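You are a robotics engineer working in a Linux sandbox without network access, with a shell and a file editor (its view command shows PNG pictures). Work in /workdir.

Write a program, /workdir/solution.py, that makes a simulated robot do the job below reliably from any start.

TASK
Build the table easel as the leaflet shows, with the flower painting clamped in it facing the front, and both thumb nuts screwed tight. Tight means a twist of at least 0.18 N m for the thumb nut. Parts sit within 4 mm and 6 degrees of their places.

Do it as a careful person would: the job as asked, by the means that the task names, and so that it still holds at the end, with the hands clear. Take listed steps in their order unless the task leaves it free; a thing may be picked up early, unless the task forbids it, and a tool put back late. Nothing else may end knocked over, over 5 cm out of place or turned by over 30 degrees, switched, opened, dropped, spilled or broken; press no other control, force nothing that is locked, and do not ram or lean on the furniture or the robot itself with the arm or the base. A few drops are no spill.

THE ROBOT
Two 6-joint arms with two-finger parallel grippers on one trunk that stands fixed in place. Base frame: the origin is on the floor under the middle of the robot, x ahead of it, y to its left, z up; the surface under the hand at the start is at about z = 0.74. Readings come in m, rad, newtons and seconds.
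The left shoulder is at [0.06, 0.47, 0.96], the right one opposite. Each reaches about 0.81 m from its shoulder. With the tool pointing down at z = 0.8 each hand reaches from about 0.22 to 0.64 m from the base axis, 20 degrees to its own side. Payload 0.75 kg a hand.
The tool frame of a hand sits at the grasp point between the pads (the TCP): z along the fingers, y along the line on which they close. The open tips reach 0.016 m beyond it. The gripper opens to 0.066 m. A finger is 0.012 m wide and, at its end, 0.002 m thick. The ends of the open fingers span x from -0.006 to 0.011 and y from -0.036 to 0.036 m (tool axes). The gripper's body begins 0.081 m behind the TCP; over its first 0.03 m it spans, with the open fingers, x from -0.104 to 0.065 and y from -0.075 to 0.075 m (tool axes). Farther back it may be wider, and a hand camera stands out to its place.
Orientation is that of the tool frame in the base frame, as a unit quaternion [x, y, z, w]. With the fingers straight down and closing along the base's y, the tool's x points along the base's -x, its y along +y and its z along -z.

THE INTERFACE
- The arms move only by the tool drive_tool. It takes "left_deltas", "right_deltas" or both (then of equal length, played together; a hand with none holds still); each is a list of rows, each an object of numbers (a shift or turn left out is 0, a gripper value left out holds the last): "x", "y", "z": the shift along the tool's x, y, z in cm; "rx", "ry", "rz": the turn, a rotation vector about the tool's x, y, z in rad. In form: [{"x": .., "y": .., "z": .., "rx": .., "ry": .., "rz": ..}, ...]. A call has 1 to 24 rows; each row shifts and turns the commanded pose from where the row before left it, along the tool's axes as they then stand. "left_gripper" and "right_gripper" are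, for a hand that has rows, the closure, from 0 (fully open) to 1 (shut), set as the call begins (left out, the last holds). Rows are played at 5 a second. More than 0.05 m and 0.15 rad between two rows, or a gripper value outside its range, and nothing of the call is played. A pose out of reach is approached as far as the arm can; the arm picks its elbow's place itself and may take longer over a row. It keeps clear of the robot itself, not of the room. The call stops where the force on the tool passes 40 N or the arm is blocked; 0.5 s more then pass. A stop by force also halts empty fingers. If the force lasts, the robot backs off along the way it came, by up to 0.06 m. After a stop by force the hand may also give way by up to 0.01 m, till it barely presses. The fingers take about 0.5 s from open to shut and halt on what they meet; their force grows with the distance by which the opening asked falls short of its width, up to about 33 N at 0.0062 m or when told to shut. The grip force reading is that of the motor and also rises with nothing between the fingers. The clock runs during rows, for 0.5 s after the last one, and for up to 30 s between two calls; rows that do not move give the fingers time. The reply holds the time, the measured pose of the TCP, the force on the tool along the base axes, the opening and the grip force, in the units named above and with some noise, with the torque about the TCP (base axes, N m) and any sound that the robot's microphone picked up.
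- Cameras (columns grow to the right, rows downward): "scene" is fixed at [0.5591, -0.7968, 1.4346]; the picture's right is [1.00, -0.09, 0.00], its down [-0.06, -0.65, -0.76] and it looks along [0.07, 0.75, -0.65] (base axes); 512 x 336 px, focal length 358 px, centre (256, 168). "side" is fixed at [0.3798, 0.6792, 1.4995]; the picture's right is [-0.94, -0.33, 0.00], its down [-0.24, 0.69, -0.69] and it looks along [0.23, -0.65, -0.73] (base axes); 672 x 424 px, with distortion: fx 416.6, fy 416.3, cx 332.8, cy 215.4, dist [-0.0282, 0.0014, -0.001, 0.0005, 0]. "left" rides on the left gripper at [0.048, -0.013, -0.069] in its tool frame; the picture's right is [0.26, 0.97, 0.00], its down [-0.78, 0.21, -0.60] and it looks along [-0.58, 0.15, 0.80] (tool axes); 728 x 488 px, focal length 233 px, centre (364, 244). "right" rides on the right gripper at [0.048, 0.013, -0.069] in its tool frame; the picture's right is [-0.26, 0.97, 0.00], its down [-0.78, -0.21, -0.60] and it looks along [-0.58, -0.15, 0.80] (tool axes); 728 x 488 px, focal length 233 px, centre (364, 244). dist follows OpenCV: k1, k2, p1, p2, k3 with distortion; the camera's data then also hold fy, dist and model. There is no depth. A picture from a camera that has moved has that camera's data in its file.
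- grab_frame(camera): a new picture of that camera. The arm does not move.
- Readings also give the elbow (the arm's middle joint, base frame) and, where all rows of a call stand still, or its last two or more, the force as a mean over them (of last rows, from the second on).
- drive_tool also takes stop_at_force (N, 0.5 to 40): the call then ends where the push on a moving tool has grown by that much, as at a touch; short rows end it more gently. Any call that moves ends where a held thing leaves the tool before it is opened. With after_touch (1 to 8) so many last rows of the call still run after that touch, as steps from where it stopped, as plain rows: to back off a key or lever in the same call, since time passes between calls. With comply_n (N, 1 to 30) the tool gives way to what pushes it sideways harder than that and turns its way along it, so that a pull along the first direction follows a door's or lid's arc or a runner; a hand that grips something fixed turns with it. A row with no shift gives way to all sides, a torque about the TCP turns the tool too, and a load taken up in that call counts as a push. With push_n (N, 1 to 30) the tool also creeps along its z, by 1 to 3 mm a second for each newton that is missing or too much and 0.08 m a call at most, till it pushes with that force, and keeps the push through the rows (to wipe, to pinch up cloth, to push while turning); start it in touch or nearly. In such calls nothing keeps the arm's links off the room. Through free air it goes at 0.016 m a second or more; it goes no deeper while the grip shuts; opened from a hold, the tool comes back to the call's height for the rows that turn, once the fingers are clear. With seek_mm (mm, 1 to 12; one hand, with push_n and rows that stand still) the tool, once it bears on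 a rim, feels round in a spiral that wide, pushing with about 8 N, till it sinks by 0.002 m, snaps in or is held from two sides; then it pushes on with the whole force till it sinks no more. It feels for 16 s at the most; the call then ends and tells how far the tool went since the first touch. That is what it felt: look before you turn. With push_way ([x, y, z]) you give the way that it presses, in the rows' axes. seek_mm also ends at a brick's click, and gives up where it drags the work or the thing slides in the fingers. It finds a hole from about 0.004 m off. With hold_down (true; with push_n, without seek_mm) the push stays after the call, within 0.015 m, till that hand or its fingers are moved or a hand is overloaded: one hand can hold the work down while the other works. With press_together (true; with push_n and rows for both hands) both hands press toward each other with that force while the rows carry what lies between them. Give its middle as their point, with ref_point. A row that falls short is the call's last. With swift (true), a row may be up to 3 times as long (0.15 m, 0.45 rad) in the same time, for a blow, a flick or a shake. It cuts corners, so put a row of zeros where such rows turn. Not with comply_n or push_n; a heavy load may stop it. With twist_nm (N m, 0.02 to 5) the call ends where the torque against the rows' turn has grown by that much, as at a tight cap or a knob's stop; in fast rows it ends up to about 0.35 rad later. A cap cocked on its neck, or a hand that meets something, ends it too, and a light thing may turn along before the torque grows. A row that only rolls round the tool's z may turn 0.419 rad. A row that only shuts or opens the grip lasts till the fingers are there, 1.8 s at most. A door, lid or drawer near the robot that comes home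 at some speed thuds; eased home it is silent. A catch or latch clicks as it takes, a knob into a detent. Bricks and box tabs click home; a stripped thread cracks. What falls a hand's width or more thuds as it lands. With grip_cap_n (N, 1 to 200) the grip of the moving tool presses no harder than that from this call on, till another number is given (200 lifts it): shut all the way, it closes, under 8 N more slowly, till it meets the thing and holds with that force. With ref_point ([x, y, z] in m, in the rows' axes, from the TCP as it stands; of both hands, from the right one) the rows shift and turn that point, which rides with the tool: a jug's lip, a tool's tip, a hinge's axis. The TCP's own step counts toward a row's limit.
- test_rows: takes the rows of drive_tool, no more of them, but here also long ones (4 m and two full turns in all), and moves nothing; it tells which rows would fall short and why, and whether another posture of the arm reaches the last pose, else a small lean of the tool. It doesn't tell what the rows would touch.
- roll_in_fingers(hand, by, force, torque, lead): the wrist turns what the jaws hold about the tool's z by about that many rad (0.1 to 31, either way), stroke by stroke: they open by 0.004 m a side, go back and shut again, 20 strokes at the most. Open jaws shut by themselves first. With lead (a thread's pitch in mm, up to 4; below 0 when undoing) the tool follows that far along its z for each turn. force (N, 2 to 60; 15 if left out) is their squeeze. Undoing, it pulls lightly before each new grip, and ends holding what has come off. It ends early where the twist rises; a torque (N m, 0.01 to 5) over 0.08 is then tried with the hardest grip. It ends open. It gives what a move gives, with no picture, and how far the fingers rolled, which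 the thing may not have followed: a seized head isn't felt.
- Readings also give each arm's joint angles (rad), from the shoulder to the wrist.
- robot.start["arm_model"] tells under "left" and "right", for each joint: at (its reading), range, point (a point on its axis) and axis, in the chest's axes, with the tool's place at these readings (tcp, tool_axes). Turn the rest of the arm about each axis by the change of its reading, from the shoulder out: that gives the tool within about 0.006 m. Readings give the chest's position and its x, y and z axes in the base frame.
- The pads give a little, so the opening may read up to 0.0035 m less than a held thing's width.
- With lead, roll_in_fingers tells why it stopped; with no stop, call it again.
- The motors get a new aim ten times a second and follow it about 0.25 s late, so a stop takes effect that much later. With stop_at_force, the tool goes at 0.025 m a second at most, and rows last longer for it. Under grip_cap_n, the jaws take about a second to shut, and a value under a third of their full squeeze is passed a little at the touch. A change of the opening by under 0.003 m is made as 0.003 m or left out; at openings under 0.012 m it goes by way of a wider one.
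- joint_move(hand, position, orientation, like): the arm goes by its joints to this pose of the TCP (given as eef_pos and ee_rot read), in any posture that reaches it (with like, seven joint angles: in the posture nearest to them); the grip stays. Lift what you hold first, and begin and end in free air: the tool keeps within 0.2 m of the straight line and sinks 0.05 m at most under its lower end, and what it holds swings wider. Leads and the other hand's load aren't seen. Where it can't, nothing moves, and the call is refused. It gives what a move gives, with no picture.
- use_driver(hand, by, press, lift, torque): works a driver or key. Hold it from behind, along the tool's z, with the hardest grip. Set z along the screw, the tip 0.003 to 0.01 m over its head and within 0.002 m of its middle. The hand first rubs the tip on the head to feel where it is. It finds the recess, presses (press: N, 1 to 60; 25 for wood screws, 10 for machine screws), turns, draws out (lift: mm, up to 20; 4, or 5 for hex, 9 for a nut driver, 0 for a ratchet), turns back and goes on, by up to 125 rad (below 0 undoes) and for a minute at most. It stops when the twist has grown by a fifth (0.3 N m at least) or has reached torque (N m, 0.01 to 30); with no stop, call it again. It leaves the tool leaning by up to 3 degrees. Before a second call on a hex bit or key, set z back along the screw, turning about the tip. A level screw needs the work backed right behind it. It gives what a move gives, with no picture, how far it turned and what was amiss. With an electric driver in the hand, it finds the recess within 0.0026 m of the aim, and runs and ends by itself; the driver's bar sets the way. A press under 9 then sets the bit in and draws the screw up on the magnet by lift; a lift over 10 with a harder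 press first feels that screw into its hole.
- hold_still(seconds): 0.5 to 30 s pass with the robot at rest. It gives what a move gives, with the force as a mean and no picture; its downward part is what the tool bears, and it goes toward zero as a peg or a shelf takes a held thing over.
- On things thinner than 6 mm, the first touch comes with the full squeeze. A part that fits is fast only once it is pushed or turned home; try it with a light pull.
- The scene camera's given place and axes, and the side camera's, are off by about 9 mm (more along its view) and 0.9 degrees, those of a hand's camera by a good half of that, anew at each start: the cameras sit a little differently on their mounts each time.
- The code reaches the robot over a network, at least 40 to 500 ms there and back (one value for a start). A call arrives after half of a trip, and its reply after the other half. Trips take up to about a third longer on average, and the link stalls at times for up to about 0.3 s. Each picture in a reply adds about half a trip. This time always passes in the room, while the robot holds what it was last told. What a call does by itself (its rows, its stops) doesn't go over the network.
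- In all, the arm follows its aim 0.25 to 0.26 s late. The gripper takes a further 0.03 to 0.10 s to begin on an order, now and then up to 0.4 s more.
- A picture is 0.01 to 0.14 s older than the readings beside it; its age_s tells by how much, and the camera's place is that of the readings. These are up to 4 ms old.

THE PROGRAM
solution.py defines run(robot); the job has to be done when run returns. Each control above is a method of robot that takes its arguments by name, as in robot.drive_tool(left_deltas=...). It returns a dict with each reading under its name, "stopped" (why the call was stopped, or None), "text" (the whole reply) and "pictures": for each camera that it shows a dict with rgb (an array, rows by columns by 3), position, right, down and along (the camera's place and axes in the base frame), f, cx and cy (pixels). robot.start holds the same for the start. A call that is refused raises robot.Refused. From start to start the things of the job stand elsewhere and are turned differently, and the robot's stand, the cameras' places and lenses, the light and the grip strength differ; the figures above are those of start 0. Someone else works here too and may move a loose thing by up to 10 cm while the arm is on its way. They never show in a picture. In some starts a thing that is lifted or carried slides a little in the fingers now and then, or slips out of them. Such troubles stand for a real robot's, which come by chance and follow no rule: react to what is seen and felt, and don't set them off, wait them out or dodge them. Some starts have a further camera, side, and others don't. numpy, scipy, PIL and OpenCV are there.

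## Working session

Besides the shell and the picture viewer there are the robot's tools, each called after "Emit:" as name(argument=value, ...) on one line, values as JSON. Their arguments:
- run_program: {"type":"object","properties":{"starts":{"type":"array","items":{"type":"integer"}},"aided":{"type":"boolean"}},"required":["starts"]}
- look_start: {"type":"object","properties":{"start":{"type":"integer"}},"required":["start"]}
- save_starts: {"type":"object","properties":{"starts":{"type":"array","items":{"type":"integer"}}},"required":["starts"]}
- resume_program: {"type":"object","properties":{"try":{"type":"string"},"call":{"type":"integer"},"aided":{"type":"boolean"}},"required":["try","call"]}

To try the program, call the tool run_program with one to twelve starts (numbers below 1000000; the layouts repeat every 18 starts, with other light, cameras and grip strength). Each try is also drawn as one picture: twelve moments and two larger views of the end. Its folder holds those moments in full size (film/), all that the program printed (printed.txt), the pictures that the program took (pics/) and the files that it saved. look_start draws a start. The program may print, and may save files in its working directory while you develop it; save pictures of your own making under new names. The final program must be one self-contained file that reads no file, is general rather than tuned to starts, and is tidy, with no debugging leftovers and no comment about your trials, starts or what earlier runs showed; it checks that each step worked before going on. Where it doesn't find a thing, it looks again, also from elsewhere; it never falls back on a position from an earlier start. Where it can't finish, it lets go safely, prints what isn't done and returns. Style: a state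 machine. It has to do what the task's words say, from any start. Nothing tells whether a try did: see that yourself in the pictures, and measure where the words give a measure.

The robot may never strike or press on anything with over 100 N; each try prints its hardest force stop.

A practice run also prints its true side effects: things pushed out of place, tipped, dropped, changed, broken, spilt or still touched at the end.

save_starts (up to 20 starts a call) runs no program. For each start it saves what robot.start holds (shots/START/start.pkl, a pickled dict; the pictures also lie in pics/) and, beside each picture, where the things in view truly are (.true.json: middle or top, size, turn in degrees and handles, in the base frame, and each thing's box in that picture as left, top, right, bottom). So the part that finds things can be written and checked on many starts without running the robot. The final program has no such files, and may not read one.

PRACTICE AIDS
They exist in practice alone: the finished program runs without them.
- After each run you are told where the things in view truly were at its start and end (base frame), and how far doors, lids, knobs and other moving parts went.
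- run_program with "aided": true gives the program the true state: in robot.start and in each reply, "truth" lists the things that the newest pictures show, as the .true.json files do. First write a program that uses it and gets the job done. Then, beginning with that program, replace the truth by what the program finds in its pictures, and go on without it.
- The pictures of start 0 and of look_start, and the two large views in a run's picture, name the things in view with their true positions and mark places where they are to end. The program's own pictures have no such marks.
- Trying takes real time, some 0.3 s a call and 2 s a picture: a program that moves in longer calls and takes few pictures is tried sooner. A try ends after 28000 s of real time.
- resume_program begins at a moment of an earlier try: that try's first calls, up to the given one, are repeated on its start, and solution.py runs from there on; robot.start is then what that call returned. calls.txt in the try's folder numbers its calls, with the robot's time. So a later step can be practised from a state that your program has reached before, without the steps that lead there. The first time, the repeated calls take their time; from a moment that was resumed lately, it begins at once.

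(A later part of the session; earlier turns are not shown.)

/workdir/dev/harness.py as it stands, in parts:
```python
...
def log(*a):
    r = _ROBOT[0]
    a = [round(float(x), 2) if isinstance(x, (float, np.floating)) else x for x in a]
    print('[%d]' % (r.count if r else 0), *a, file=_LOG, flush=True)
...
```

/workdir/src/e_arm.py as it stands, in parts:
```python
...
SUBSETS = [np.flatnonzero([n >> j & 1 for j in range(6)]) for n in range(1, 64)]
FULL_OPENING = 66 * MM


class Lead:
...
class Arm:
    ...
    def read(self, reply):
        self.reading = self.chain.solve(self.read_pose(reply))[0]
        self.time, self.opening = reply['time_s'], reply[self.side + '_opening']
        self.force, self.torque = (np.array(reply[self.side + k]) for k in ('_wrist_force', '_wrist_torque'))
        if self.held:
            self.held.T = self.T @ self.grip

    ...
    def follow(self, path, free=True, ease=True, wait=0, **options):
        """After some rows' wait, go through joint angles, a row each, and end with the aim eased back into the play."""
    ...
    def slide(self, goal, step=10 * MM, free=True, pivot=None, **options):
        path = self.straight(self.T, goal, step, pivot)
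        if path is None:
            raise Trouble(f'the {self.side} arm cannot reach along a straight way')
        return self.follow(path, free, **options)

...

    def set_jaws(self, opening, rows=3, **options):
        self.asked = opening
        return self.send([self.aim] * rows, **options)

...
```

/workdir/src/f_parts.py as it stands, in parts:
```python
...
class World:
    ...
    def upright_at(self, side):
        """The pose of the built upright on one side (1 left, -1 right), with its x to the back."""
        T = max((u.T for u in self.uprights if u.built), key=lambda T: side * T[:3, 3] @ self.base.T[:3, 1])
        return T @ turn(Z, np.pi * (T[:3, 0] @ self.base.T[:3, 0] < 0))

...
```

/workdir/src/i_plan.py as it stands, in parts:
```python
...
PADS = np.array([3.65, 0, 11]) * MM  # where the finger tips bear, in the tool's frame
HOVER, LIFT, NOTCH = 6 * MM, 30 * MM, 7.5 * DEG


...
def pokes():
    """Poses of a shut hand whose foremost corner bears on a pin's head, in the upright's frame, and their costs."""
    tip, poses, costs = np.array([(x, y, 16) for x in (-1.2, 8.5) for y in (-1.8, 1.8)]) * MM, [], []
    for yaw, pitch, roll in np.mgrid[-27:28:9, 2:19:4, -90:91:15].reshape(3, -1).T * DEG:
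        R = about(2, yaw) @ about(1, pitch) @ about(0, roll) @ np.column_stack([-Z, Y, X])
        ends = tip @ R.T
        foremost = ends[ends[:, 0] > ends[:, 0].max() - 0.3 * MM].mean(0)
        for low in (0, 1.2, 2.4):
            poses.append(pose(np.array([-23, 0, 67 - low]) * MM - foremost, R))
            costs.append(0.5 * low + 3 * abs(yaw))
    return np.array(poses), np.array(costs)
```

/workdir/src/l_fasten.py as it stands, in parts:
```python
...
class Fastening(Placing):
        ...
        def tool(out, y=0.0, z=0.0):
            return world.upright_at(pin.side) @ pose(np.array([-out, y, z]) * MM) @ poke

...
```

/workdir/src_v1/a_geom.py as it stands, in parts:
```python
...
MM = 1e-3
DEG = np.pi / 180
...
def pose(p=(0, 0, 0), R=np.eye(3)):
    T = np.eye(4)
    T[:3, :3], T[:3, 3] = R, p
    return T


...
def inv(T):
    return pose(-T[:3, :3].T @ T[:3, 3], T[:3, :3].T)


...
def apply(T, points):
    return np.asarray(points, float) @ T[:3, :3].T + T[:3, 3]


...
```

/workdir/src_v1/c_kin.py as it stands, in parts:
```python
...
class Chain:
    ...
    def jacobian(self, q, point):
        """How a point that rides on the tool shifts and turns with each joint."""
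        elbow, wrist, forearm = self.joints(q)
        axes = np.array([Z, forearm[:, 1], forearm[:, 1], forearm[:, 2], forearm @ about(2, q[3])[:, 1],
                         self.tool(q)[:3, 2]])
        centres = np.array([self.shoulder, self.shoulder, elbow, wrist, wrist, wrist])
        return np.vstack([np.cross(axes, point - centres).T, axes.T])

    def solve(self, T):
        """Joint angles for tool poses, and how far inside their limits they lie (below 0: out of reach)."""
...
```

```bash
cd /workdir && cat src/l_fasten.py src/m_job.py
```

```text
# ---------------------------------------------------------------- states: nuts and pins

TWIST = 0.3  # N m at which a stroke stops; a nut is tight from 0.18 on
PITCH = 1 * MM
PIN_REST = 300  # seconds after which the pins, which creep out under the ledge, are looked at again


class Fastening(Placing):
    def best_stroke(self, nut):
        holds = [g.T for g in grasps(nut) if g.T[1, 1] > 0 and -0.8 < g.T[2, 2] < -0.3]
        strokes = [(sweep(arm, nut, hold), arm) for arm in self.arms for hold in holds]
        stroke, arm = max(strokes, key=lambda s: min(len(s[0]), 19) - 4 * abs(s[0][0][2, 2] + 0.65)
                          + 2 * self.troubles * self.dice.random())
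        spare = max(len(stroke) - 17, 0) // 2
        return stroke[spare:len(stroke) - spare], arm

    def grip_nut(self):
        """Bring an open hand round the nut, at the start of its longest stroke."""
        nut = self.part
        nut.twist = np.eye(4)
        self.world.rebuild()
        self.stroke, self.arm = self.best_stroke(nut)
        arm, tools = self.arm, nut.T @ self.stroke
        log('stroke', arm.side, len(tools), np.arccos(-tools[0, 2, 2]) / DEG)  # dev
        out = way_out(arm, tools[0], 42 * MM, [nut])[0]
        if len(tools) < 3 or out is None:
            raise Trouble('no hand can turn the thumb nut')
        self.park(arm.other)
        arm.set_jaws(42 * MM)
        arm.travel(arm.chain.solve(shifted(tools[0], out))[0])
        arm.claim = list(arm.chain.solve(tools[::2])[0])
        self.second = self.second_eye(arm, nut.T[:3, 3] - 2 * MM * Z, 0.3 * Z)
        arm.claim = []
        for share in (0.4, 0.0):
            self.see_nut()
            arm.slide(shifted(nut.T @ self.stroke[0], out * share), 6 * MM)
        self.strokes = self.stops = 0
        return 'turn_nut'

    def see_nut(self):
        nut, views = self.part, self.both_views()
        match, error = self.locate(nut, views)
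        snap('nut', views, self.world, 3, at=nut.middle(), half=110)  # dev
        if match < 0.25:
            raise Trouble('the thumb nut does not show on its stud')
        nut.out = float(np.clip(error[2] * MM, 0, nut.fit.mouth))

    def turn_nut(self):
        """One stroke: shut, turn clockwise, open and go back. The nut is tight when it is down and stops two strokes."""
        arm, nut = self.arm, self.part
        frame = pose(nut.T[:3, 3], self.world.place(nut, nut.side)[:3, :3])
        arm.settle(frame @ self.stroke[0], (1.0, 2), frame, 3)
        before, fine = arm.T, nut.out < 1.5 * MM
        angles = np.arange(1, (len(self.stroke) - 1) * (1 + fine) + 1) * NOTCH / (1 + fine)
        tools = np.array([frame @ pose(-Z * MM) @ turn(Z, -angle) @ self.stroke[0] for angle in angles])
        arm.asked = 0
        stopped = not arm.follow(arm.chain.solve(tools)[0], False, ease=False, wait=3, twist_nm=TWIST)
        turned, span, torque = -gap(arm.T, before)[3:] @ frame[:3, 2], arm.opening, arm.torque[2]
        twisted = stopped and 'torque' in arm.halt
        arm.asked = 42 * MM
        back = [frame @ turn(Z, -angle) @ self.stroke[0] for angle in np.linspace(turned, 0, int(turned / NOTCH) + 2)]
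        arm.follow(arm.chain.solve(np.array(back[1:]))[0], wait=3)
        nut.out = max(nut.out - PITCH * turned / (2 * np.pi), 0)
        self.strokes, self.stops = self.strokes + 1, (self.stops + 1) * twisted
        log('turn', self.strokes, turned / DEG, span / MM, torque, nut.out / MM, twisted, round(arm.time))  # dev
        if abs(span - 27 * MM) > 4 * MM or stopped and not twisted:
            raise Trouble(f'a stroke on the thumb nut failed: {arm.halt or "the fingers missed it"}')
        if twisted or self.strokes % 3 == 1:
            self.see_nut()
        if self.stops > 1 and nut.out < 2 * MM:
            self.tight.append(nut)
            self.troubles, nut.out = 0, 0.0
        elif self.stops > 3 or self.strokes * angles[-1] > 20 * np.pi:
            raise Trouble(f'the thumb nut does not come down; it is {nut.out / MM:.1f} mm high')
        elif not self.pins_due(1.3):
            return 'turn_nut'
        self.let_go(arm, nut)
        self.park(arm.other)
        self.park(arm)
        return 'choose'

    def pins_due(self, patience=1.0):
        return [pin for pin in self.world.pins if pin.built and self.left.time - pin.seen > PIN_REST * patience]

    def see_pin(self):
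        """Look at a pin from the side, under the ledge, for how far it stands out."""
        pin, world = self.part, self.world
        self.arm = arm = self.arms[(pin.side < 0) ^ (self.troubles % 3 == 2)]
        frame = world.upright_at(pin.side)
        toward = frame[:3, :3] @ [-0.8, 1 if arm is self.left else -1, 0.1]
        points = apply(frame, np.array([(-x, 0, 64) for x in (9, 15, 21, 27)]) * MM)
        self.park(arm.other)
        view = self.look(arm, points, 0.13, toward, 0.25 + 0.1 * self.troubles, but=[pin], floor=TABLE_Z + 0.05)
        if view is None:
            raise Trouble('no camera gets a view of the stop pin')
        if not self.sight_easel(view):
            raise Trouble('the easel is not where it was')
        match, pin.out = standing_out(pin, view, world)
        log('pin', pin.side, arm.side, match, pin.out / MM, unit(apply(inv(frame), view.T[:3, 3]) - [0, 0, 0.067]) * 10, self.true_out(pin))  # dev
        snap('pin', [view], world, 4, at=pin.middle(), half=70)  # dev
        if match < 0.6:
            raise Trouble('the stop pin does not show in its hole')
        if pin.out > (1.2 + 0.5 * self.pokes) * MM:
            if self.pokes < 5:
                return 'press_pin'
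            print(f'A stop pin still stands {pin.out / MM:.0f} mm out.')
        pin.seen, self.pokes, self.troubles = arm.time, 0, 0
        self.park(arm)
        return 'choose'

    def best_poke(self, pin):
        frame, (poses, faults), best = self.world.upright_at(pin.side), pokes(), (np.inf, None, None)
        tools = np.stack([frame @ pose(-X * out * MM) @ poses for out in (0, 8, 16, 26)], axis=1)
        for arm in self.arms:
            askew = 1 - unit((frame[:3, 3] - arm.chain.shoulder) * [1, 1, 0]) @ frame[:3, 0]
            chance = 0.5 * (self.troubles + self.pokes) * (self.dice.random(len(poses)) + self.dice.random())
            costs = awkwardness(arm, tools) + faults + 3 * askew + chance
            for k in np.argsort(costs):
                if costs[k] < best[0]:
                    room = arm.clearance(arm.chain.solve(tools[k])[0], 0, [pin], False, False, 9 * MM).min()
                    best = min(best, (costs[k] + cramp(room + 1 * MM), arm, poses[k]), key=lambda b: b[0])
        return best

    def press_pin(self):
        """Press a pin home with the tips of the shut fingers, stirring a little so that it does not jam."""
        pin, world = self.part, self.world
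        cost, arm, poke = self.best_poke(pin)
        log('poke', pin.side, arm and arm.side, cost, poke is not None and poke[:3, :3].T.ravel())  # dev
        if cost == np.inf:
            raise Trouble('no finger can reach the stop pin')
        self.arm, self.pokes, clear = arm, self.pokes + 1, max(pin.out / MM + 6, 12)

        def tool(out, y=0.0, z=0.0):
            return world.upright_at(pin.side) @ pose(np.array([-out, y, z]) * MM) @ poke

        self.park(arm.other)
        self.park(arm)
        arm.set_jaws(0)
        arm.travel(arm.chain.solve(tool(26))[0])
        for out in (26, clear + 2):
            arm.settle(tool(out), (2, 2))
            self.watch(arm, [arm.view()])
        for out in np.arange(clear - 2, -3, -2):
            arm.follow([arm.chain.solve(tool(out))[0]], out > clear - 5, ease=False)
            log('  poke', out, poke[:3, :3] @ (inv(tool(0)) @ arm.T)[:3, 3] / MM)  # dev
        for angle in np.arange(6) * 120 * DEG:
            left = -(inv(tool(0)) @ arm.T)[:3, 3] @ poke[0, :3]
            if left > -3 * MM:
                arm.follow([arm.chain.solve(tool(-6, 2 * np.cos(angle), 1.5 * np.sin(angle)))[0]], False, ease=False)
                log('  stir', poke[:3, :3] @ (inv(tool(0)) @ arm.T)[:3, 3] / MM)  # dev
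        arm.slide(tool(26), 6 * MM)
        self.park(arm)
        return 'see_pin'

    def true_out(self, pin):  # dev
        T = self.robot.truth  # dev
        T = (T['things'] if isinstance(T, dict) else T) or []  # dev
        b = [x for x in T if x['name'] == 'easel base']  # dev
        D = [(np.array(x['centre']) - b[0]['centre']) @ about(2, (b[0]['yaw'] + 90) * DEG) / MM for x in T if b and x['name'] == 'stop pin']  # dev
        return [round(float(-d[0] - 1), 1) for d in D if d[1] * pin.side > 0], b and (b[0]['centre'][:2], b[0]['yaw'])  # dev


# ---------------------------------------------------------------- states: the job as a whole

class Job(Fastening):
    """The state machine. A state that meets trouble is followed by recover, and too much of it by give_up."""

    def __init__(self, robot):
        super().__init__(robot)
        world = self.world
        self.steps = [(world.uprights, 1), (world.uprights, -1), (world.pins, 1), (world.pins, -1), ([world.ledge], 0),
                      ([world.painting], 0), ([world.clamp], 0), ([world.rail], 0), (world.nuts, 1), (world.nuts, -1)]
        self.state, self.failed, self.arm, self.part, self.side = 'survey', None, self.left, None, 0
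        self.troubles, self.setbacks, self.lost, self.draws, self.pokes = 0, 0, 0, 0, 0
        self.views, self.sought, self.tight = [], [], []
        self.engaged = self.second = self.stopover = False

    def step(self):
        try:
            self.state = getattr(self, self.state)()
        except Exception as trouble:
            print(f'{self.state}: {trouble}')
            log('TROUBLE', trouble if isinstance(trouble, Trouble) else traceback.format_exc())  # dev
            self.failed, self.troubles, self.setbacks = self.state, self.troubles + 1, self.setbacks + 1
            self.state = 'recover' if self.troubles < 9 and self.setbacks < 30 else 'give_up'

    def survey(self):
        world, views = self.world, self.calibrate()
        for arm in self.arms:
            side = np.sign(arm.chain.shoulder[1])
            spot = square(world.base.T[:3, 3] + [-0.04, 0.28 * side, 0], 0.13)
            for toward in ([-0.35, 0.45 * side, 1], [-0.35, -0.35 * side, 1], [-0.7, 0, 1]):
                views.append(self.look(arm, spot, 0.3, toward, 0.2, floor=TABLE_Z + 0.17))
            self.park(arm)
        world.home, self.views = world.base.T, [view for view in views if view]
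        self.account(self.views, 0.04)
        log('found', ' '.join('%s%d' % (p.name[:2], 100 * p.worth if p.T is not None else 0) for p in world.parts))  # dev
        return 'choose'

    def seek(self):
        """Look for what is missing where the cameras have looked least, farther and farther off."""
        world, self.lost = self.world, self.lost + 1
        part = next(p for p in world.parts if p.T is None)
        if self.lost > 20:
            print(f'The {part.name} is nowhere to be found.')
            return 'give_up'
        margin = 0.04 if self.lost < 4 and part.last is None else 0.14
        if part.last is not None and self.lost < 5:
            area = around(part.last, 0.02 + 0.03 * self.lost)
        else:
            area = around(world.worktop(), margin if world.boards[0].T is not None else 0.3)
        twins = [p.middle() for p in world.known() if p.name == part.name and not p.built]
        likely = [part.last] * (part.last is not None) + twins + [world.home[:3, 3]]
        spots = [p for p in part.hunches if all(norm((p - done)[:2]) > 0.04 for done in self.sought)]
        table = (AREA[..., 0] > world.home[0, 3] - 0.18) & (AREA[..., 0] < 0.7)
        spot = spots[0] if spots and self.lost % 3 else blind_spot(self.views, area & table, likely[0])
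        self.sought.append(spot)
        arm, tall = self.nearest(spot), world.painting.T is None
        self.park(arm.other)
        views = self.look_down(arm, spot, 0.07, 0.27 if tall else 0.2, 2, 0.16 if tall else 0.1)
        for other in world.known():
            loose = other not in world.easel() + world.boards and not other.lodged
            if loose and self.failed and sum(shown(view, other, world) > 0.8 for view in views) > 1:
                if judge(other, views, world, (3, 3, 2, 2, 2, 2)) < 0.35:
                    other.lose()
        self.views = views + self.views[:24]
        self.account(self.views, margin)
        log('seek', part.name, spot / MM, ' '.join('%s%d' % (p.name[:2], 100 * p.worth if p.T is not None else 0) for p in world.parts if not p.built))  # dev
        snap('seek', views, world)  # dev
        return 'choose'

    def stand(self):
        """Where the base is to stand: nearer and turned toward the right arm, as far as the other things allow."""
        world, centre = self.world, pose((BASE.low + BASE.high) / 2)
        home, options = world.home @ centre, []
        wanted = np.clip(([0.52, 0.02, 0] - home[:3, 3]) * [1, 0.4, 0], [-0.038, -0.022, 0], [0, 0.022, 0])
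        for x, y, angle in np.mgrid[-40:1:5, -36:37:4, 22:-1:-2].reshape(3, -1).T:
            if np.hypot(x, y) <= 40:
                shift = np.array([x, y, 0]) * MM
                options.append((norm((shift - wanted) * [1, 0.5, 0]) / (8 * MM) + (22 - angle) / 4,
                                nudged(home, np.r_[shift, 0, 0, angle * DEG]) @ inv(centre)))
        room = min(6 * MM, world.room(world.base, world.base.T))
        for _, goal in sorted(options, key=lambda o: o[0]):
            if all(world.room(world.base, nudged(world.base.T, gap(goal, world.base.T) * k)) >= room for k in (1, 0.6, 0.3)):
                return goal
        return world.home

    def base_astray(self, limits=(45 * MM, 27 * DEG)):
        centre = pose((BASE.low + BASE.high) / 2)
        d = gap(self.world.base.T @ centre, self.world.home @ centre)
        return norm(d[:2]) > limits[0] or abs(d[5]) > limits[1]

    def draw_base(self):
        """Slide the base a little way over the table, so that both arms reach all of the easel."""
        world, base, options = self.world, self.world.base, []
        goal = self.stand()
        path = np.array([nudged(base.T, gap(goal, base.T) * k) for k in np.linspace(0, 1, 5)])
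        for arm in self.arms:
            holds = grasps(base)
            tools, costs = ways_to(arm, base, path, [g.T for g in holds])
            options += [(costs[k, 0] + abs(g.T[2, 2] + 0.7) + 0.3 * self.troubles * self.dice.random(), arm, g, tools[k],
                         costs[k]) for k, g in enumerate(holds)]
        for _, arm, self.grasp, tools, costs in sorted(options, key=lambda o: o[0]):
            if roomiest(arm, base, self.grasp, tools, costs, True)[0] < 5:
                break
        else:
            raise Trouble('no hand can take hold of the base')
        log('drag', arm.side, mm(self.grasp.T), mm(inv(world.home) @ goal))  # dev
        self.arm, self.part = arm, base
        self.park(arm.other)
        self.reach(arm, base, self.grasp, 1)
        self.shut(arm, base, self.grasp)
        lead = np.zeros(6)
        for stage in range(7):
            d = gap(goal, base.T) * [1, 1, 0, 0, 0, 1]
            if norm(d[:2]) < 3 * MM and abs(d[5]) < 1.5 * DEG:
                break
            lead[:2] += 0.5 * d[:2] * (stage > 0) * min(1, 8 * MM / norm(d[:2]))
            arm.slide(nudged(base.T, np.repeat([0.8, 0.6], 3) * d + lead) @ inv(arm.grip), 4 * MM, False, base.T[:3, 3])
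            log('dragged', mm(inv(world.home) @ base.T))  # dev
        arm.follow([arm.q], False)
        world.rebuild()
        self.let_go(arm, base, 20 * MM)
        self.find_easel(arm)
        d = gap(goal, base.T)
        self.draws += 1 if self.draws or norm(d[:2]) < 8 * MM and abs(d[5]) < 4 * DEG else 0.5
        self.park(arm)
        return 'choose'

    def choose(self):
        """Decide what comes next."""
        world = self.world
        if any(p.T is None for p in world.parts):
            return 'seek'
        if self.draws < 1 or self.draws < 5 and self.base_astray():
            return 'draw_base'
        loose = [nut for nut in world.nuts if nut.built and nut not in self.tight]
        due = self.pins_due(0.5) if self.part in world.pins or self.pins_due() else []
        if due or loose:
            self.part = (due + loose)[0]
            return 'see_pin' if due else 'grip_nut'
        if not self.steps:
            return 'inspect'
        parts, self.side = self.steps[0]
        parts = [p for p in parts if p.lodged] or [p for p in parts if not p.built]
        cost, best, self.part = min(((*self.direct_plan(p), p) for p in parts), key=lambda p: p[0])
        self.arm = best[0] if best else self.nearest(self.part.middle())
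        if not self.part.sure:
            return 'spot'
        other = self.stopover_plan(self.part) if cost > 6 and not self.part.lodged else (np.inf, None)
        self.stopover = other[0] + 3 < cost
        if min(cost, other[0]) == np.inf:
            self.part.sure = False
            raise Trouble(f'no arm can bring the {self.part.name} to its place')
        self.arm, self.grasp, pick, _ = other[1] if self.stopover else best
        self.part.T = self.part.T @ self.part.alike[pick]
        log('plan', self.part.name, self.arm.side, cost, other[0], self.grasp.lean, apply(self.grasp.T, PADS) / MM, (self.part.T @ self.grasp.T)[:3, :3].T.ravel())  # dev
        return 'take'

    def inspect(self):
        """A last look at the whole easel, with the pins freshly pressed."""
        if self.pins_due(0.3):
            self.part = self.pins_due(0.3)[0]
            return 'see_pin'
        views = self.face(self.world.painting)
        for part in self.world.easel()[1:]:
            match, error = self.locate(part, views)
            if match > 0.45 and np.any(np.abs(error) > [4, 4, 4, 6, 6, 6]):
                print(f'The {part.name} is not quite in its place.')
        snap('inspect', views, self.world)  # dev
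        for arm in self.arms[::-1]:
            self.park(arm)
        if self.base_astray() and self.draws < 5:
            return 'draw_base'
        print('The easel is built and both thumb nuts are tight.')
        return None

    def recover(self):
        """Get the hand free, and learn what the trouble has changed."""
        world, arm, part, held = self.world, self.arm, self.part, self.arm.held
        for each in self.arms:
            each.claim = []
        if world.home is None:
            return 'survey'
        if held and held is not world.base and arm.opening >= 0.6 * arm.span:
            if self.engaged and self.failed == 'recover':
                return 'release'
            if self.engaged:
                self.withdraw()
            if self.failed in ('align', 'enter', 'insert') and self.troubles % 2:
                self.park(arm)
                self.note_easel(arm.other)
                return 'carry'
            return 'set_down'
        self.views, self.sought, self.lost = [], [], 0
        if held or arm.clearance(arm.q, other=False)[0] < 15 * MM:
            self.let_go(arm, part, 12 * MM if held or arm.opening > 5 * MM or not part.built else 0)
        if self.engaged:
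            return 'check'
        if held and held is not world.base:
            held.lose()
        if self.failed not in ('spot', 'take', 'seek', 'choose'):
            self.park(arm.other)
            self.note_easel(arm)
        return 'choose'

    def give_up(self):
        """Put down what is held, clear the hands and say what is left."""
        def unload():
            if self.arm.held and self.arm.held is not self.world.base and not self.engaged:
                self.set_down()

        for action in (unload, lambda: self.let_go(self.arm, self.part), lambda: self.park(self.arm),
                       lambda: self.park(self.arm.other)):
            try:
                action()
            except Exception as trouble:
                print(f'give_up: {trouble}')
        left = [f'place the {parts[0].name}' for parts, _ in self.steps] + ['tighten a thumb nut'] * (2 - len(self.tight))
        print('Not done:', ', '.join(left or ['the last check']))
        return None


def run(robot):
    job = Job(robot)
    while job.state:
        job.step()
```

```bash
cd /workdir && cat src/g_search.py; cat dev/harness.py dev/main.py dev/last.sh dev/show.py
```

```text
# ---------------------------------------------------------------- finding things

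CELL = 2.5 * MM
AREA = np.stack(np.meshgrid(np.arange(0.25, 0.85, CELL), np.arange(-0.65, 0.65, CELL), indexing='ij'), axis=-1)


def ramp(x, zero, one):
    return np.clip((x - zero) / (one - zero), 0, 1)


def likeness(colours, material):
    """From 0 to 1: how much each colour looks like a material."""
    r, g, b = np.moveaxis(colours + 1, -1, 0)
    light, warm, red = (r + g + b) / 3, (r - b) / (r + b), (r - g) / (r + g)
    grey = ramp(np.abs(warm), 0.15, 0.08) * ramp(np.abs(red), 0.12, 0.06)
    brown = ramp(warm, 0.08, 0.16) * ramp(red, 0.3, 0.24) * ramp(red, 0.0, 0.04)
    if material == WOOD:
        return brown * ramp(light, 62, 85)
    if material == BOARD:
        return brown * (0.6 + 0.4 * ramp(light, 110, 80))
    if material == RED:
        return ramp(red, 0.25, 0.38)
    if material == KNOB:
        return grey * ramp(light, 110, 78)
    return ramp(warm, 0.2, 0.13) * ramp(light, 125, 150)


def cover(view, solids, grow=3):
    """A mask of the pixels that (pose, solid) pairs take up."""
    mask = np.zeros(view.rgb.shape[:2], np.uint8)
    for T, solid in solids:
        pixels, depth = view.project(apply(T, solid.corners))
        if depth.min() > 0:
            cv2.fillConvexPoly(mask, cv2.convexHull(np.clip(pixels, -2e4, 2e4).round().astype(np.int32)), 1)
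    return cv2.dilate(mask, np.ones((grow, grow), np.uint8)) > 0


def visible(view, points, bodies, slack=1 * MM):
    """Which points are in a view with no body or gripper in front of them."""
    pixels, depth = view.project(points)
    sight = points - view.T[:3, 3]
    far = cast(bodies + view.grippers(), view.T[:3, 3], unit(sight))[0]
    return (depth > 0.03) & view.inside(pixels, 8) & (far > np.linalg.norm(sight, axis=1) - slack)


def plan_view(views, material, z, bodies):
    """Over the table at height z: above 0 where the views agree on a material, as far as no known body hides it."""
    total, count = np.zeros(AREA.shape[:2]), np.zeros(AREA.shape[:2])
    for view in views:
        free = ~cover(view, [(b.T, s) for b in bodies + view.grippers() for s in b.shape.solids
                             if material == BOARD or s.material != BOARD])
        vote = free * (2.3 * likeness(view.colours(), material) - 1.3)
        pixels, depth = view.project(np.dstack([AREA, np.full(AREA.shape[:2], z)]))
        weight = view.inside(pixels) * (depth > 0.03) / (0.02 + depth ** 2)
        seen = sample(np.dstack([vote, 0.15 + 0.85 * free]).astype(np.float32), pixels)
        total, count = total + weight * seen[..., 0], count + weight * seen[..., 1]
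    return np.clip(total / (count + 1), -1, 1).astype(np.float32)


def footprint(half, yaw, rim):
    """For the cells about a turned rectangle's middle, how far each lies beyond its sides."""
    steps = np.arange(-int(norm(half + rim) / CELL), int(norm(half + rim) / CELL) + 1) * CELL
    return np.abs(np.stack(np.meshgrid(steps, steps, indexing='ij'), axis=-1) @ about(2, yaw)[:2, :2]) - half


def around(points, margin):
    """A mask of the table's cells within a margin of some points' hull."""
    a = np.arange(12) * np.pi / 6
    walls = ConvexHull(np.vstack(np.atleast_2d(points)[:, None, :2] + margin * np.c_[np.cos(a), np.sin(a)])).equations
    return (AREA @ walls[:, :2].T + walls[:, 2]).max(-1) < 0


def guesses(part, rest, views, world, area):
    """Groups of poses (xy, turn) in which the part's footprint fills a patch of its colour, the likeliest first."""
    own = np.vstack([apply(rest, s.corners) for s in part.shape.solids if s.material == part.material])
    lowest, half = apply(rest, part.shape.corners)[:, 2].min(), np.ptp(own, axis=0)[:2] / 2
    offset = (apply(rest, (part.shape.low + part.shape.high) / 2) - (own.min(0) + own.max(0)) / 2)[:2]
    height = 6 * MM + max((own[:, 2].min() + 2 * own[:, 2].max()) / 3, own[:, 2].max() - 10 * MM) - lowest
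    heights = [8 * MM] if part.material == BOARD else [height, height / 2] if height > 60 * MM else [height]
    others = [p for p in world.known() if p is not part]
    plan = np.min([plan_view(views, part.material, TABLE_Z + h, others) for h in heights], axis=0)
    rim = np.clip(0.6 * half.min(), 5 * MM, 12 * MM)
    yaws = np.arange(0, np.pi, 4 * DEG) if half.max() > 20 * MM else [0]
    scores = []
    for yaw in yaws:
        out = footprint(half, yaw, rim)
        inside, ring = out.max(-1) <= 0, (out.max(-1) > CELL) & (out.max(-1) < rim + CELL)
        ends = ring & (out[..., half.argmax()] > CELL)
        full, beyond = (cv2.filter2D(plan, -1, kernel.astype(np.float32), borderType=cv2.BORDER_CONSTANT) for kernel in
                        (inside / inside.sum(), 0.5 * ring / ring.sum() + 0.15 * ends / max(ends.sum(), 1)))
        scores.append(np.where(full > 0.05, full - beyond, -1))
    score, which = np.where(area, np.max(scores, axis=0), -1), np.argmax(scores, axis=0)
    upright_round = len(yaws) == 1 and abs(rest[2, 2]) > 0.9
    turns = [0] if upright_round else np.arange(8) * np.pi / 4 if len(yaws) == 1 else np.arange(part.halves) * np.pi
    places = []
    for _ in range(3 if len(turns) > 2 else 8):
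        cell = np.unravel_index(score.argmax(), score.shape)
        if score[cell] < 0.25:
            break
        places.append([(AREA[cell] + about(2, yaw)[:2, :2] @ offset, about(2, yaw) @ rest[:3, :3])
                       for yaw in yaws[which[cell]] + np.array(turns)])
        score[np.linalg.norm(AREA - AREA[cell], axis=-1) < max(25 * MM, 0.3 * half.max())] = -1
    return places


def jitter(views, exact=0):
    """The slack that the arms' readings leave to the cameras; the first few views are taken as exact."""
    return [Slack([view], (0.6, 0.12)) for view in views[exact:]]


def refit(part, views, world, sigma, wide=False, exact=0):
    """Fit one part, within sigma along and about the room's axes. Gives the share of its edges that was found."""
    poses, bodies = [v.T for v in views], world.known()
    if wide:
        hunt(views, Slack([part], sigma, pose(part.middle())), bodies)
    share, points = fit(views, [part], [Slack([part], sigma, pose(part.middle()))] + jitter(views, exact), bodies)[part]
    for view, T in zip(views, poses):
        view.T = T
    return share


def filled(part, views, world):
    """How much the part's faces, where they should show, have its colour."""
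    values = []
    for view in views:
        own = np.vstack([s.corners for s in part.shape.solids if s.material == part.material])
        mix = np.random.default_rng(0).dirichlet(np.full(len(own), 1.5 / len(own)), 150)
        pixels, depth = view.project(apply(part.T, mix @ own * 0.85 + own.mean(0) * 0.15))
        pixels, bodies = pixels[view.inside(pixels) & (depth > 0.02)], world.known() + view.grippers()
        _, _, material, which = cast(bodies, view.T[:3, 3], view.rays(pixels))
        pixels = pixels[(which == bodies.index(part)) & (material == part.material)].round().astype(int)
        values.extend(likeness(view.rgb[pixels[:, 1], pixels[:, 0]] * view.gain, part.material))
    return np.sum(values) / (len(values) + 3)


def confirm(part, view, world, sigma):
    """Fit a part near where it is believed to be, and say from 0 to 1 how sure it is to be there.

    Where its edges do not show but its colour does, it is left as it was.
    """
    before = part.T
    results = [(0.5 * ramp(filled(part, [view], world), 0.1, 0.35) * (part.material == KNOB), before)]
    for wide in (False, True):
        if max(r[0] for r in results) < 0.8:
            part.T = before
            share = refit(part, [view], world, sigma, wide, 1) * min(1, 0.3 + filled(part, [view], world))
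            results.append(((share - 0.05 * wide) * (norm(gap(part.T, before)[:3]) < 12 * MM), part.T))
    log('  confirm', [round(float(r[0]), 2) for r in results])  # dev
    match, part.T = max(results, key=lambda r: r[0])
    return match


def spilt(part, views, world):
    """From 0 to 1: how far the patch of colour that the part lies in reaches beyond it and its like."""
    values = []
    for view in views:
        own = cover(view, [(part.T, s) for s in part.shape.solids], 1)
        known = cover(view, [(b.T, s) for b in world.known() for s in b.shape.solids if s.material == part.material], 7)
        patches = cv2.connectedComponents((likeness(view.colours(), part.material) > 0.5).astype(np.uint8))[1]
        beyond = np.isin(patches, patches[own & (patches > 0)]) & ~known
        values.append(min(beyond.sum() / (own.sum() + 1), 1))
    return np.mean(values)


def bored(upright, height, views, world):
    """How much darker the upright's faces are so many mm above its foot than just beside that, from 0 to 1."""
    values = []
    for view in views:
        face = 7.1 * np.sign(apply(inv(upright.T), view.T[:3, 3])[0])
        points = apply(upright.T, np.array([(face, 0, height + z) for z in (-11, 11, *range(-4, 5))]) * MM)
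        if visible(view, points, world.known()).all():
            light = sample(view.image, view.project(points)[0][None])[0, :, 0]
            values.append(1 - light[2:].min() / (light[:2].min() + 1))
    return max(values, default=0.0)


def judge(part, views, world, sigma=(5, 5, 3, 3, 3, 4)):
    """Fit a part that is about in place in the nearest views. Gives from 0 to 1 how well it then matches them."""
    close = list(islice((v for v in sorted(views, key=lambda v: norm(v.T[:3, 3] - part.middle()))
                         if shown(v, part, world) > 0.5), 3))
    if not close:
        return 0.0
    share = refit(part, close, world, sigma, wide=True) * min(1, 0.3 + filled(part, close, world))
    if part.material == RED and share > 0.3:
        share *= 1 - 0.7 * spilt(part, close, world)
    if part in world.uprights:
        share *= 0.5 + 0.5 * ramp(bored(part, 67, close, world) - bored(part, 232 - 67, close, world), -0.3, 0.3)
    return 0.0 if part not in world.boards and world.overlaps(part) else share


def search(part, views, world, area, hint=None, least=0.45):
    """Look for a part in some views and set its pose, None if it is not there. Says whether it was found."""
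    results = [(0.0, 0.0, None)]

    def weigh(odd, *sigma):
        results.append((judge(part, views, world, *sigma) - odd, odd, part.T))
        results.sort(key=lambda r: -r[0])

    if hint is not None:
        part.T = hint
        weigh(-0.35 if part in world.boards else -0.05, (3, 3, 2, 2, 2, 2))
    for rest in part.rests:
        part.T = None
        for group in guesses(part, rest, views, world, area) if results[0][0] < 0.8 else ():
            for xy, R in group if results[0][0] < 0.88 else ():
                world.lay(part, xy, R)
                weigh(0.15 * (part in world.nuts and rest is not part.rests[0]))
    for worth, odd, part.T in results[:2] if results[0][0] < 0.88 else ():
        if part.T is not None and part not in world.boards:
            weigh(odd + 0.05, (4, 4, 3, 12, 12, 4))
    part.worth = results[0][0]  # dev
    part.hunches = [T[:3, 3] for worth, _, T in results if worth > 0.25]
    part.T = results[0][2] if results[0][0] > least else None
    return part.T is not None


def blind_spot(views, area, likely):
    """The place in an area of the table, near a likely point, that the views have shown least from nearby."""
    ground = np.dstack([AREA, np.full(area.shape, TABLE_Z + 0.02)])
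    count = np.linalg.norm(AREA - likely[:2], axis=-1) / 0.15
    for view in views:
        free = ~cover(view, [(b.T, s) for b in view.grippers() for s in b.shape.solids], 15)
        pixels, depth = view.project(ground)
        good = ramp(depth, 0.35, 0.2) * ramp(unit(view.T[:3, 3] - ground)[..., 2], 0.5, 0.85) * (depth > 0.03)
        count += good * view.inside(pixels, 30) * sample(free.astype(np.uint8), pixels)
    gaps = cv2.GaussianBlur(area * np.exp(-count), (0, 0), 0.03 / CELL) * area
    return ground[np.unravel_index(gaps.argmax(), gaps.shape)]


def painted(painting, face, views, world):
    """Whether the painting's front (-1) or back (1) bears a picture; None if the views do not show that face."""
    grid, colours = np.mgrid[-60:61:6, 25:100:5].reshape(2, -1).T, np.zeros((0, 3))
    points = apply(painting.T, np.c_[np.full(len(grid), 7.5 * face), grid] * MM)
    for view in views:
        facing = unit(points - view.T[:3, 3]) @ painting.T[:3, 0] * face < -0.25
        pixels = view.project(points[facing & visible(view, points, world.known())])[0].round().astype(int)
        colours = np.vstack([colours, view.rgb[pixels[:, 1], pixels[:, 0]] * view.gain])
    if len(colours) < 100:
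        return None
    hues = colours / (colours.mean(1, keepdims=True) + 1)
    log('painted', np.mean(np.linalg.norm(hues - np.median(hues, axis=0), axis=1) > 0.15))  # dev
    return bool(np.mean(np.linalg.norm(hues - np.median(hues, axis=0), axis=1) > 0.15) > 0.04)


def standing_out(pin, view, world):
    """Slide a built pin along its hole to where its head covers most red. Gives how red that is, and how far out."""
    outs, eye = np.arange(-1, 16.1, 0.25) * MM, view.T[:3, 3]
    poses = [world.place(pin, pin.side, out) for out in outs]
    rows, columns = np.nonzero(cover(view, [(T, PIN.solids[1]) for T in poses[::8]], 5))
    rays = view.rays(np.c_[columns, rows])
    r, g, _ = view.colours()[rows, columns].T + 1
    red = ramp((r - g) / (r + g), 0.3, 0.45)
    behind = cast([b for b in world.known() if b is not pin] + view.grippers(), eye, rays)[0]
    heads = []
    for T in poses:
        far, _, material = PIN.cast(apply(inv(T), eye), rays @ T[:3, :3])
        heads.append((far < behind) & (material == RED))
    best = np.argmax(heads @ (2 * red - 1))
    pin.T = poses[best]
    return heads[best] @ red / (heads[best].sum() + 10), max(outs[best], 0.0)


def shown(view, part, world):
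    """The share of a part that is in a view and not hidden by other things."""
    points = apply(part.T, part.shape.hull[::len(part.shape.hull) // 40 + 1])
    return np.mean(visible(view, points, [b for b in world.known() if b is not part], 8 * MM))


# ---------------------------------------------------------------- calibration

def white_balance(views):
    """Gains that turn the table, the commonest dull colour on it, into a middle grey."""
    points = np.c_[AREA[60:200:3, 60:-60:3].reshape(-1, 2)]
    points, colours = np.c_[points, np.full(len(points), TABLE_Z)], []
    for view in views:
        pixels, depth = view.project(points)
        pixels = pixels[view.inside(pixels) & (depth > 0.05)].round().astype(int)
        colours.extend(view.rgb[pixels[:, 1], pixels[:, 0]].astype(float) + 1)
    colours = np.array(colours)
    colours = colours[colours.mean(1) > 0.55 * np.percentile(colours.mean(1), 75)]
    warm = colours[:, 0] / colours[:, 2]
    return 120 / np.median(colours[warm <= np.percentile(warm, 50)], axis=0)


def fit_mount(arm, views):
    """The camera's pose on the hand and its spread, from the fingers, which stay dark in every picture."""
    view, aloft = copy(views[0]), pose(3 * Z)
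    view.__dict__.pop('image', None)
    grey = np.max([v.colours().mean(2) for v in views], axis=0)
    view.rgb, view.gain = np.dstack([np.minimum(grey, 135)] * 3), np.ones(3)
    view.T, view.riders, view.others = aloft @ arm.given_mount, [], []
    fingers = arm.gripper(aloft)[:2]
    slack = Slack(fingers, (6, 0.7), view.T)
    hunt([view], slack, fingers, blurs=(14, 8, 4, 2))
    shares = fit([view], fingers, [slack], fingers, (12, 8, 5, 3, 2))
    if min(share for share, _ in shares.values()) < 0.6:
        raise Trouble(f'the {arm.side} camera does not show its fingers clearly')
    return inv(fingers[0].T @ pose(Y * arm.opening / 2)) @ view.T, slack.spread


def calibrate(arms, mounts, sightings, base):
    """Joint offsets, camera mounts and the base's pose from sightings (view, camera in the base's frame, spread)."""
    rest = base.T

    def unpack(x):
        for k, arm in enumerate(arms):
            own = x[3 + 12 * k:15 + 12 * k]
            arm.offset, arm.mount = own[:6], mounts[arm][0] @ pose(own[6:9], rot(own[9:]))
        base.T = nudged(rest, np.array([x[0], x[1], 0, 0, 0, x[2]]))

    def weights(spread, floor):
        return np.linalg.inv(np.linalg.cholesky(spread + np.diag(np.repeat(floor, 3) * UNITS) ** 2))

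    def errors(x):
        unpack(x)
        out = []
        for k, arm in enumerate(arms):
            out += [arm.offset / (np.array([1.5, 0.5, 0.5, 2.5, 1.5, 1.5]) * DEG),
                    weights(mounts[arm][1], (0.1, 0.02)) @ x[9 + 12 * k:15 + 12 * k]]
        for view, seen, spread in sightings:
            T = view.arm.chain.tool(view.reading + view.arm.offset) @ view.arm.mount
            out.append(weights(spread, (0.5, 0.1)) @ gap(inv(base.T @ seen) @ T, np.eye(4)))
        return np.concatenate(out)

    start = np.r_[np.zeros(3), np.concatenate([np.r_[arm.offset, np.zeros(6)] for arm in arms])]
    result = least_squares(errors, start, loss='soft_l1', f_scale=2, x_scale=0.01)
    return np.linalg.norm(errors(result.x)[24:].reshape(-1, 6), axis=1)


# ================================================================ DEV HARNESS (not part of the final program)
import pickle, time, os, sys, traceback, io
np.set_printoptions(precision=1, suppress=True, linewidth=170)
_LOG = open('log.txt', 'a') if not globals().get('OFFLINE') else sys.stdout
_ROBOT = [None]
def log(*a):
    r = _ROBOT[0]
    a = [round(float(x), 2) if isinstance(x, (float, np.floating)) else x for x in a]
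    print('[%d]' % (r.count if r else 0), *a, file=_LOG, flush=True)
def mm(T): return np.r_[T[:3, 3] * 1000, rotvec(T[:3, :3]) / DEG].round(1)
class Spy:
    def __init__(s, robot, count=0):
        s.robot, s.start, s.Refused, s.count, s.last = robot, robot.start, robot.Refused, count, robot.start
        s.out = open('replies.pkl', 'wb') if not globals().get('OFFLINE') else None
        s.store('start', {}, robot.start); _ROBOT[0] = s; s.truth = robot.start.get('truth')
    def store(s, name, kw, r):
        s.key = _key(r)
        if s.out is None: return
        r = dict(r)
        if r.get('pictures'):
            r['pictures'] = {c: dict(p, rgb=cv2.imencode('.png', p['rgb'], [cv2.IMWRITE_PNG_COMPRESSION, 1])[1]) for c, p in r['pictures'].items()}
        pickle.dump((s.count, name, kw, r), s.out); s.out.flush()
    def __getattr__(s, name):
        f = getattr(s.robot, name)
        def call(**kw):
            r = f(**kw); s.count += 1; s.store(name, kw, r)
            if 'truth' in r: s.truth = r['truth']
            if 'time_s' in r: s.last = r
            if r.get('stopped') or any('out of reach' in k for k in r): log('STOP', name, r.get('stopped') or [k for k in r if 'out of reach' in k])
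            if any('sound' in k or 'hear' in k or 'microphone' in k for k in r): log('SOUND', {k: v for k, v in r.items() if 'sound' in k or 'hear' in k or 'microphone' in k})
            return r
        return call
_SHAPES = {k: v for k, v in list(globals().items()) if isinstance(v, Shape)}
class _P(pickle.Pickler):
    def persistent_id(s, o):
        if isinstance(o, Spy): return ('robot',)
        if isinstance(o, Shape):
            for k, v in _SHAPES.items():
                if v is o: return ('shape', k)
            for k, v in FINGERS.items():
                if v is o: return ('finger', k)
        if isinstance(o, type) and globals().get(o.__name__) is o and o.__module__ == Body.__module__: return ('class', o.__name__)
class _U(pickle.Unpickler):
    def persistent_load(s, k):
        return _ROBOT[0] if k[0] == 'robot' else FINGERS[k[1]] if k[0] == 'finger' else globals()[k[1]]
def _key(r):
    return 'left_eef_pos' in r and '_'.join('%d' % round(1e4 * v) for v in [r['time_s'] / 1000, *r['left_eef_pos'], *r['right_eef_pos']])
def checkpoint(obj, name):
    if globals().get('OFFLINE'): return
    if not _ROBOT[0].key: _ROBOT[0].hold_still(seconds=0.5)
    with open('cp_%04d_%s@%s.pkl' % (_ROBOT[0].count, name, _ROBOT[0].key), 'wb') as f: _P(f).dump(obj)
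def resumed(robot):
    """(spy, state or None)"""
    import glob
    if robot.start.get('time_s') == 0: return Spy(robot), None
    vec = lambda k: np.array(k.split('_'), float) * [3, 1, 1, 1, 1, 1, 1]
    found = glob.glob('/workdir/runs/*/cp_*@*.pkl')
    d = {f: round(norm(vec(f.split('@')[1][:-4]) - vec(_key(robot.start)))) for f in found}
    f = min(found, key=lambda f: (d[f], os.path.dirname(f), os.path.getmtime(f)))
    assert d[f] < 40, ('no checkpoint for this moment', f, d[f])
    spy = Spy(robot, int(os.path.basename(f)[3:7])); log('resumed', f, d[f])
    return spy, restore(f)
def snap(name, views, world, scale=1, cols=2, at=None, half=100, **kw):
    ims = []
    for v in views:
        crop = None
        if at is not None:
            c = np.clip(v.project(at[:3])[0], half, v.size - half); crop = (c[0] - half, c[1] - half, c[0] + half, c[1] + half)
        ims.append(draw(v, world.known(), scale, crop=crop, **kw))
    if not ims: return
    h = min(i.shape[0] for i in ims)
    cv2.imwrite('%04d_%s.jpg' % (_ROBOT[0].count, name), np.hstack([i[:h] for i in ims]))
def restore(path):
    with open(path, 'rb') as f: return _U(f).load()
_view = Arm.view
def _numbered(s):
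    v = _view(s); v.n = _ROBOT[0].count; return v
Arm.view = _numbered
def refresh(E):
    """new static part data into a restored world"""
    fresh = World(); names = [p.name for p in fresh.parts]; E.world.parts.sort(key=lambda p: names.index(p.name))
    for k, v in fresh.__dict__.items(): E.world.__dict__.setdefault(k, v)
    for p, n in zip(E.world.parts, fresh.parts):
        for k, v in n.__dict__.items():
            if k in ('grips', 'alike', 'rests', 'shape', 'material', 'fit', 'play', 'halves') or k not in p.__dict__: setattr(p, k, v)
    for a in E.arms:
        out, sight = (unit([1, -k * np.sign(a.chain.shoulder[1]), 0]) for k in (0.25, 1.6))
        a.rest = a.chain.solve(pose(a.chain.shoulder + 0.33 * out + 0.08 * Z, np.column_stack([-sight, np.cross(sight, -Z), -Z])))[0]
        c = Chain(_START0['arm_model'][a.side], np.zeros(3)); a.chain.low, a.chain.high = c.low, c.high
_START0 = pickle.load(open('/workdir/shots/0/start.pkl', 'rb'))

_refresh = refresh
def refresh(E):
    _refresh(E)
    if isinstance(E, Job):
        for k, v in dict(pokes=0, sought=[]).items(): E.__dict__.setdefault(k, v)
def run(robot):
    robot, job = resumed(robot)
    stop = open('/workdir/dev/stop.txt').read().split()
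    if job is None: job = Job(robot)
    else: refresh(job)
    first = True; before = job.setbacks; t0 = time.process_time()
    while job.state:
        name = '%s%d' % (job.state, 10 - len(job.steps))
        if name in stop and not first: break
        if job.setbacks - before > int(stop[0]): break
        if job.state != 'turn_nut': log('==', name, 't=%d' % job.left.time)
        job.step()
        first = False
        if job.state in ('choose', 'recover', 'enter', 'release', 'carry', 'set_down', 'inspect') or job.state == 'turn_nut' and job.strokes % 8 == 0:
            keep = job.views; job.views = job.views[:0 if all(p.T is not None for p in job.world.parts) else 30]
            for v in job.views: v.__dict__.pop('image', None)
            checkpoint(job, '%s%d' % (job.state, 10 - len(job.steps))); job.views = keep
    log('END', job.state, 'setbacks', job.setbacks, 't=%d' % job.left.time, 'cpu %d' % (time.process_time() - t0))
cd /workdir; d=$(ls -d runs/${1}* | tail -1); echo $d; grep -v "${2:-XXXX}" $d/log.txt | cut -c1-190 | sed 's/  */ /g'; ls $d | cut -d@ -f1 | grep cp_ | tr '\n' ' '
"""show.py run cols width n1 n2 .. : contact sheet of the snaps with those call numbers -> v/a.png"""
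import sys,glob,cv2; sys.path.insert(0,'/workdir/dev')
from sheet import sheet
d=sorted(glob.glob(f'/workdir/runs/{sys.argv[1]}*'))[-1]
fs=[f for n in sys.argv[4:] for f in sorted(glob.glob(f'{d}/{int(n):04d}_*.jpg'))]
sheet(fs,'/workdir/v/a.png',int(sys.argv[2]))
a=cv2.imread('/workdir/v/a.png'); k=int(sys.argv[3])/a.shape[1]
if k<1: cv2.imwrite('/workdir/v/a.png',cv2.resize(a,None,fx=k,fy=k,interpolation=cv2.INTER_AREA))
```

```bash
cd /workdir && python - <<'EOF'
import re
p='src/l_fasten.py'; s=open(p).read()
a=s.index("        for out in np.arange(clear - 2, -3, -2):")
b=s.index("        arm.slide(tool(26), 6 * MM)")
s=s[:a]+'''        for out in np.linspace(clear - 2, pin.out / MM - 1.5, 5):
            arm.follow([arm.chain.solve(tool(out))[0]], out > pin.out / MM + 2, ease=False)
            log('  poke', out, tip())  # dev
        push = 0.0
        for k in range(10):
            before = tip()
            if before[0] > 2 or abs(before[1]) > 5:
                break
            push = min(push + 1.5, 7)
            q = arm.chain.solve(tool(-before[0] - 1.5 - push / 3, 0, before[2] / 2 + 1 + (-1) ** k))[0]
            arm.follow([arm.bearing(q, push * world.upright_at(pin.side)[:3, 0])], False, ease=False)
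            log('  stir', push, tip())  # dev
            push -= 1.5 * (tip()[0] - before[0] > 1) + 1.5 * (tip()[1] * np.sign(arm.chain.shoulder[1]) > 2)
'''+s[b:]
s=s.replace('''            return world.upright_at(pin.side) @ pose(np.array([-out, y, z]) * MM) @ poke
''','''            return world.upright_at(pin.side) @ pose(np.array([-out, y, z]) * MM) @ poke

        def tip():
            return (apply(inv(world.upright_at(pin.side)) @ arm.T @ inv(poke), HEAD) - HEAD) / MM
''')
open(p,'w').write(s)
p='src/i_plan.py'; s=open(p).read()
s=s.replace("HOVER, LIFT, NOTCH = 6 * MM, 30 * MM, 7.5 * DEG\n","HEAD = np.array([-23, 0, 67]) * MM  # the face of a stop pin's head, in the upright's frame\nHOVER, LIFT, NOTCH = 6 * MM, 30 * MM, 7.5 * DEG\n")
s=s.replace("poses.append(pose(np.array([-23, 0, 67 - low]) * MM - foremost, R))","poses.append(pose(HEAD - Z * low * MM - foremost, R))")
open(p,'w').write(s)
p='src/e_arm.py'; s=open(p).read()
s=s.replace("FULL_OPENING = 66 * MM\n","FULL_OPENING = 66 * MM\nWAIST_STIFFNESS = 60  # N m per rad\n")
s=s.replace('''    def set_jaws(self''','''    def bearing(self, q, force):
        """Joint angles q with the lead that the waist, much the softest joint, needs to bear its share of a force."""
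        torque = self.chain.jacobian(q, self.chain.tool(q)[:3, 3])[:3, 0] @ force
        return q + np.eye(6)[0] * torque / WAIST_STIFFNESS

    def set_jaws(self''')
open(p,'w').write(s)
EOF
cat dev/pk.py | head -30; ls runs/041*; grep -v "^\[[0-9]*\] ==" runs/041*/log.txt | cut -c1-170 | head -70; dev/build.sh dev/main.py
```

```text
import sys,re
for f in sys.argv[1:]:
    L=open(f+'/log.txt').read().split('\n'); print(f)
    for i,l in enumerate(L):
        if '== press_pin' in l:
            t=l.split('t=')[1]; j=i+1; loc=[];pk=[];head=''
            while j<len(L) and '== ' not in L[j]:
                w=L[j].replace('[',' ').replace(']',' ').split()
                if len(w)>1 and w[1]=='locate': loc.append('%s:%s'%(w[5],w[9]))
                elif '  poke' in L[j]: pk.append('%s/%s'%(w[2],w[3]))
                elif len(w)>1 and w[1]=='poke': head=' '.join(w[2:5])
                elif 'TROUBLE' in L[j]: head+=' TROUBLE'
                j+=1
            print(' ',l.split()[0],t,head,'|',*loc,'|',*pk[-3:])
1303_pin.jpg
1310_pin.jpg
1335_pin.jpg
1340_pin.jpg
1347_inspect.jpg
calls.txt
cp_1307_choose10@28560_3849_3895_10439_3825_-3937_10421.pkl
cp_1337_choose10@29440_3841_3892_10414_3812_-3931_10407.pkl
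cp_1337_inspect10@29440_3841_3892_10414_3812_-3931_10407.pkl
cp_1342_choose10@29624_3848_3894_10425_3813_-3936_10396.pkl
cp_1342_inspect10@29624_3848_3894_10425_3813_-3936_10396.pkl
film
film.png
log.txt
pics
printed.txt
replies.pkl
solution.py
[1298] resumed /workdir/runs/039_start2/cp_1298_choose10@28231_3848_3889_10427_3846_-3924_10418.pkl 5
[1303] sight [0.68, 0.7, 0.7]
[1303] pin -1 right 0.79 0.0 [-6.8 -7.1  2. ] ([0.5], ([0.557, 0.047], -65.0))
[1310] sight [0.65, 0.64, 0.64]
[1310] pin 1 left 0.9 4.25 [-7.   7.1  0.7] ([4.6], ([0.557, 0.047], -65.0))
[1310] poke 1 right 2.48 [-0.2  0.  -1.   0.   1.   0.   1.   0.  -0.2]
[1321]   poke 10 [-9.8 -0.   0.4]
[1322]   poke 8 [-8.4  1.2  0.6]
[1323]   poke 6 [-6.4 -0.5 -1. ]
[1324]   poke 4 [-4.4  0.2 -0.3]
[1325]   poke 2 [-3.1  1.4 -0.2]
[1326]   poke 0 [-1.5  2.4 -0.4]
[1327]   poke -2 [-0.2  3.3 -0.7]
[1328]   stir [ 3.9  5.8 -1.2]
[1335] sight [0.33, 0.63, 0.67]
[1335] pin 1 left 0.91 1.25 [-7.1  6.8  1.6] ([3.7], ([0.56, 0.05], -67.0))
[1340] sight [0.66, 0.66, 0.67]
[1340] pin -1 right 0.78 0.0 [-6.4 -7.7  0.4] ([1.6], ([0.56, 0.05], -67.0))
[1347] locate painting 0 0.52 58 [ 0.2  2.3 -0.1 -0.1 -0.3 -0. ]
[1347] locate ledge 0 0.75 281 [ 0.2 -0.  -0.   0.  -0.9 -0.1]
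[1347] locate clamp 0 0.51 240 [ 0.1 -0.3 -0.6 -0.1  0.7 -0.2]
[1347] locate upright 1 0.04 5 [-0.   0.1  0.9 -0.2 -0.1  0. ]
[1347] locate upright -1 0.05 75 [ 0.1 -0.  -2.8  0.1  0.1 -0.1]
[1347] locate head rail 0 0.73 211 [ 0.6  0.2 -0.3  0.1 -0.6 -0.6]
[1347] locate stop pin -1 0.0 0 [ 0.  -0.  -0.1 -0.   0.  -0. ]
[1347] locate stop pin 1 0.15 13 [-0.   0.1  3.1 -0.1 -0.  -0. ]
[1347] locate thumb nut 1 0.83 15 [-0.1 -0.8  0.3  0.2 -0.   0. ]
[1347] locate thumb nut -1 0.86 92 [-0.  -0.1  0.4  0.2 -0.2 -0. ]
[1348] END None setbacks 0 t=2991 cpu 15
2536 solution.py
```

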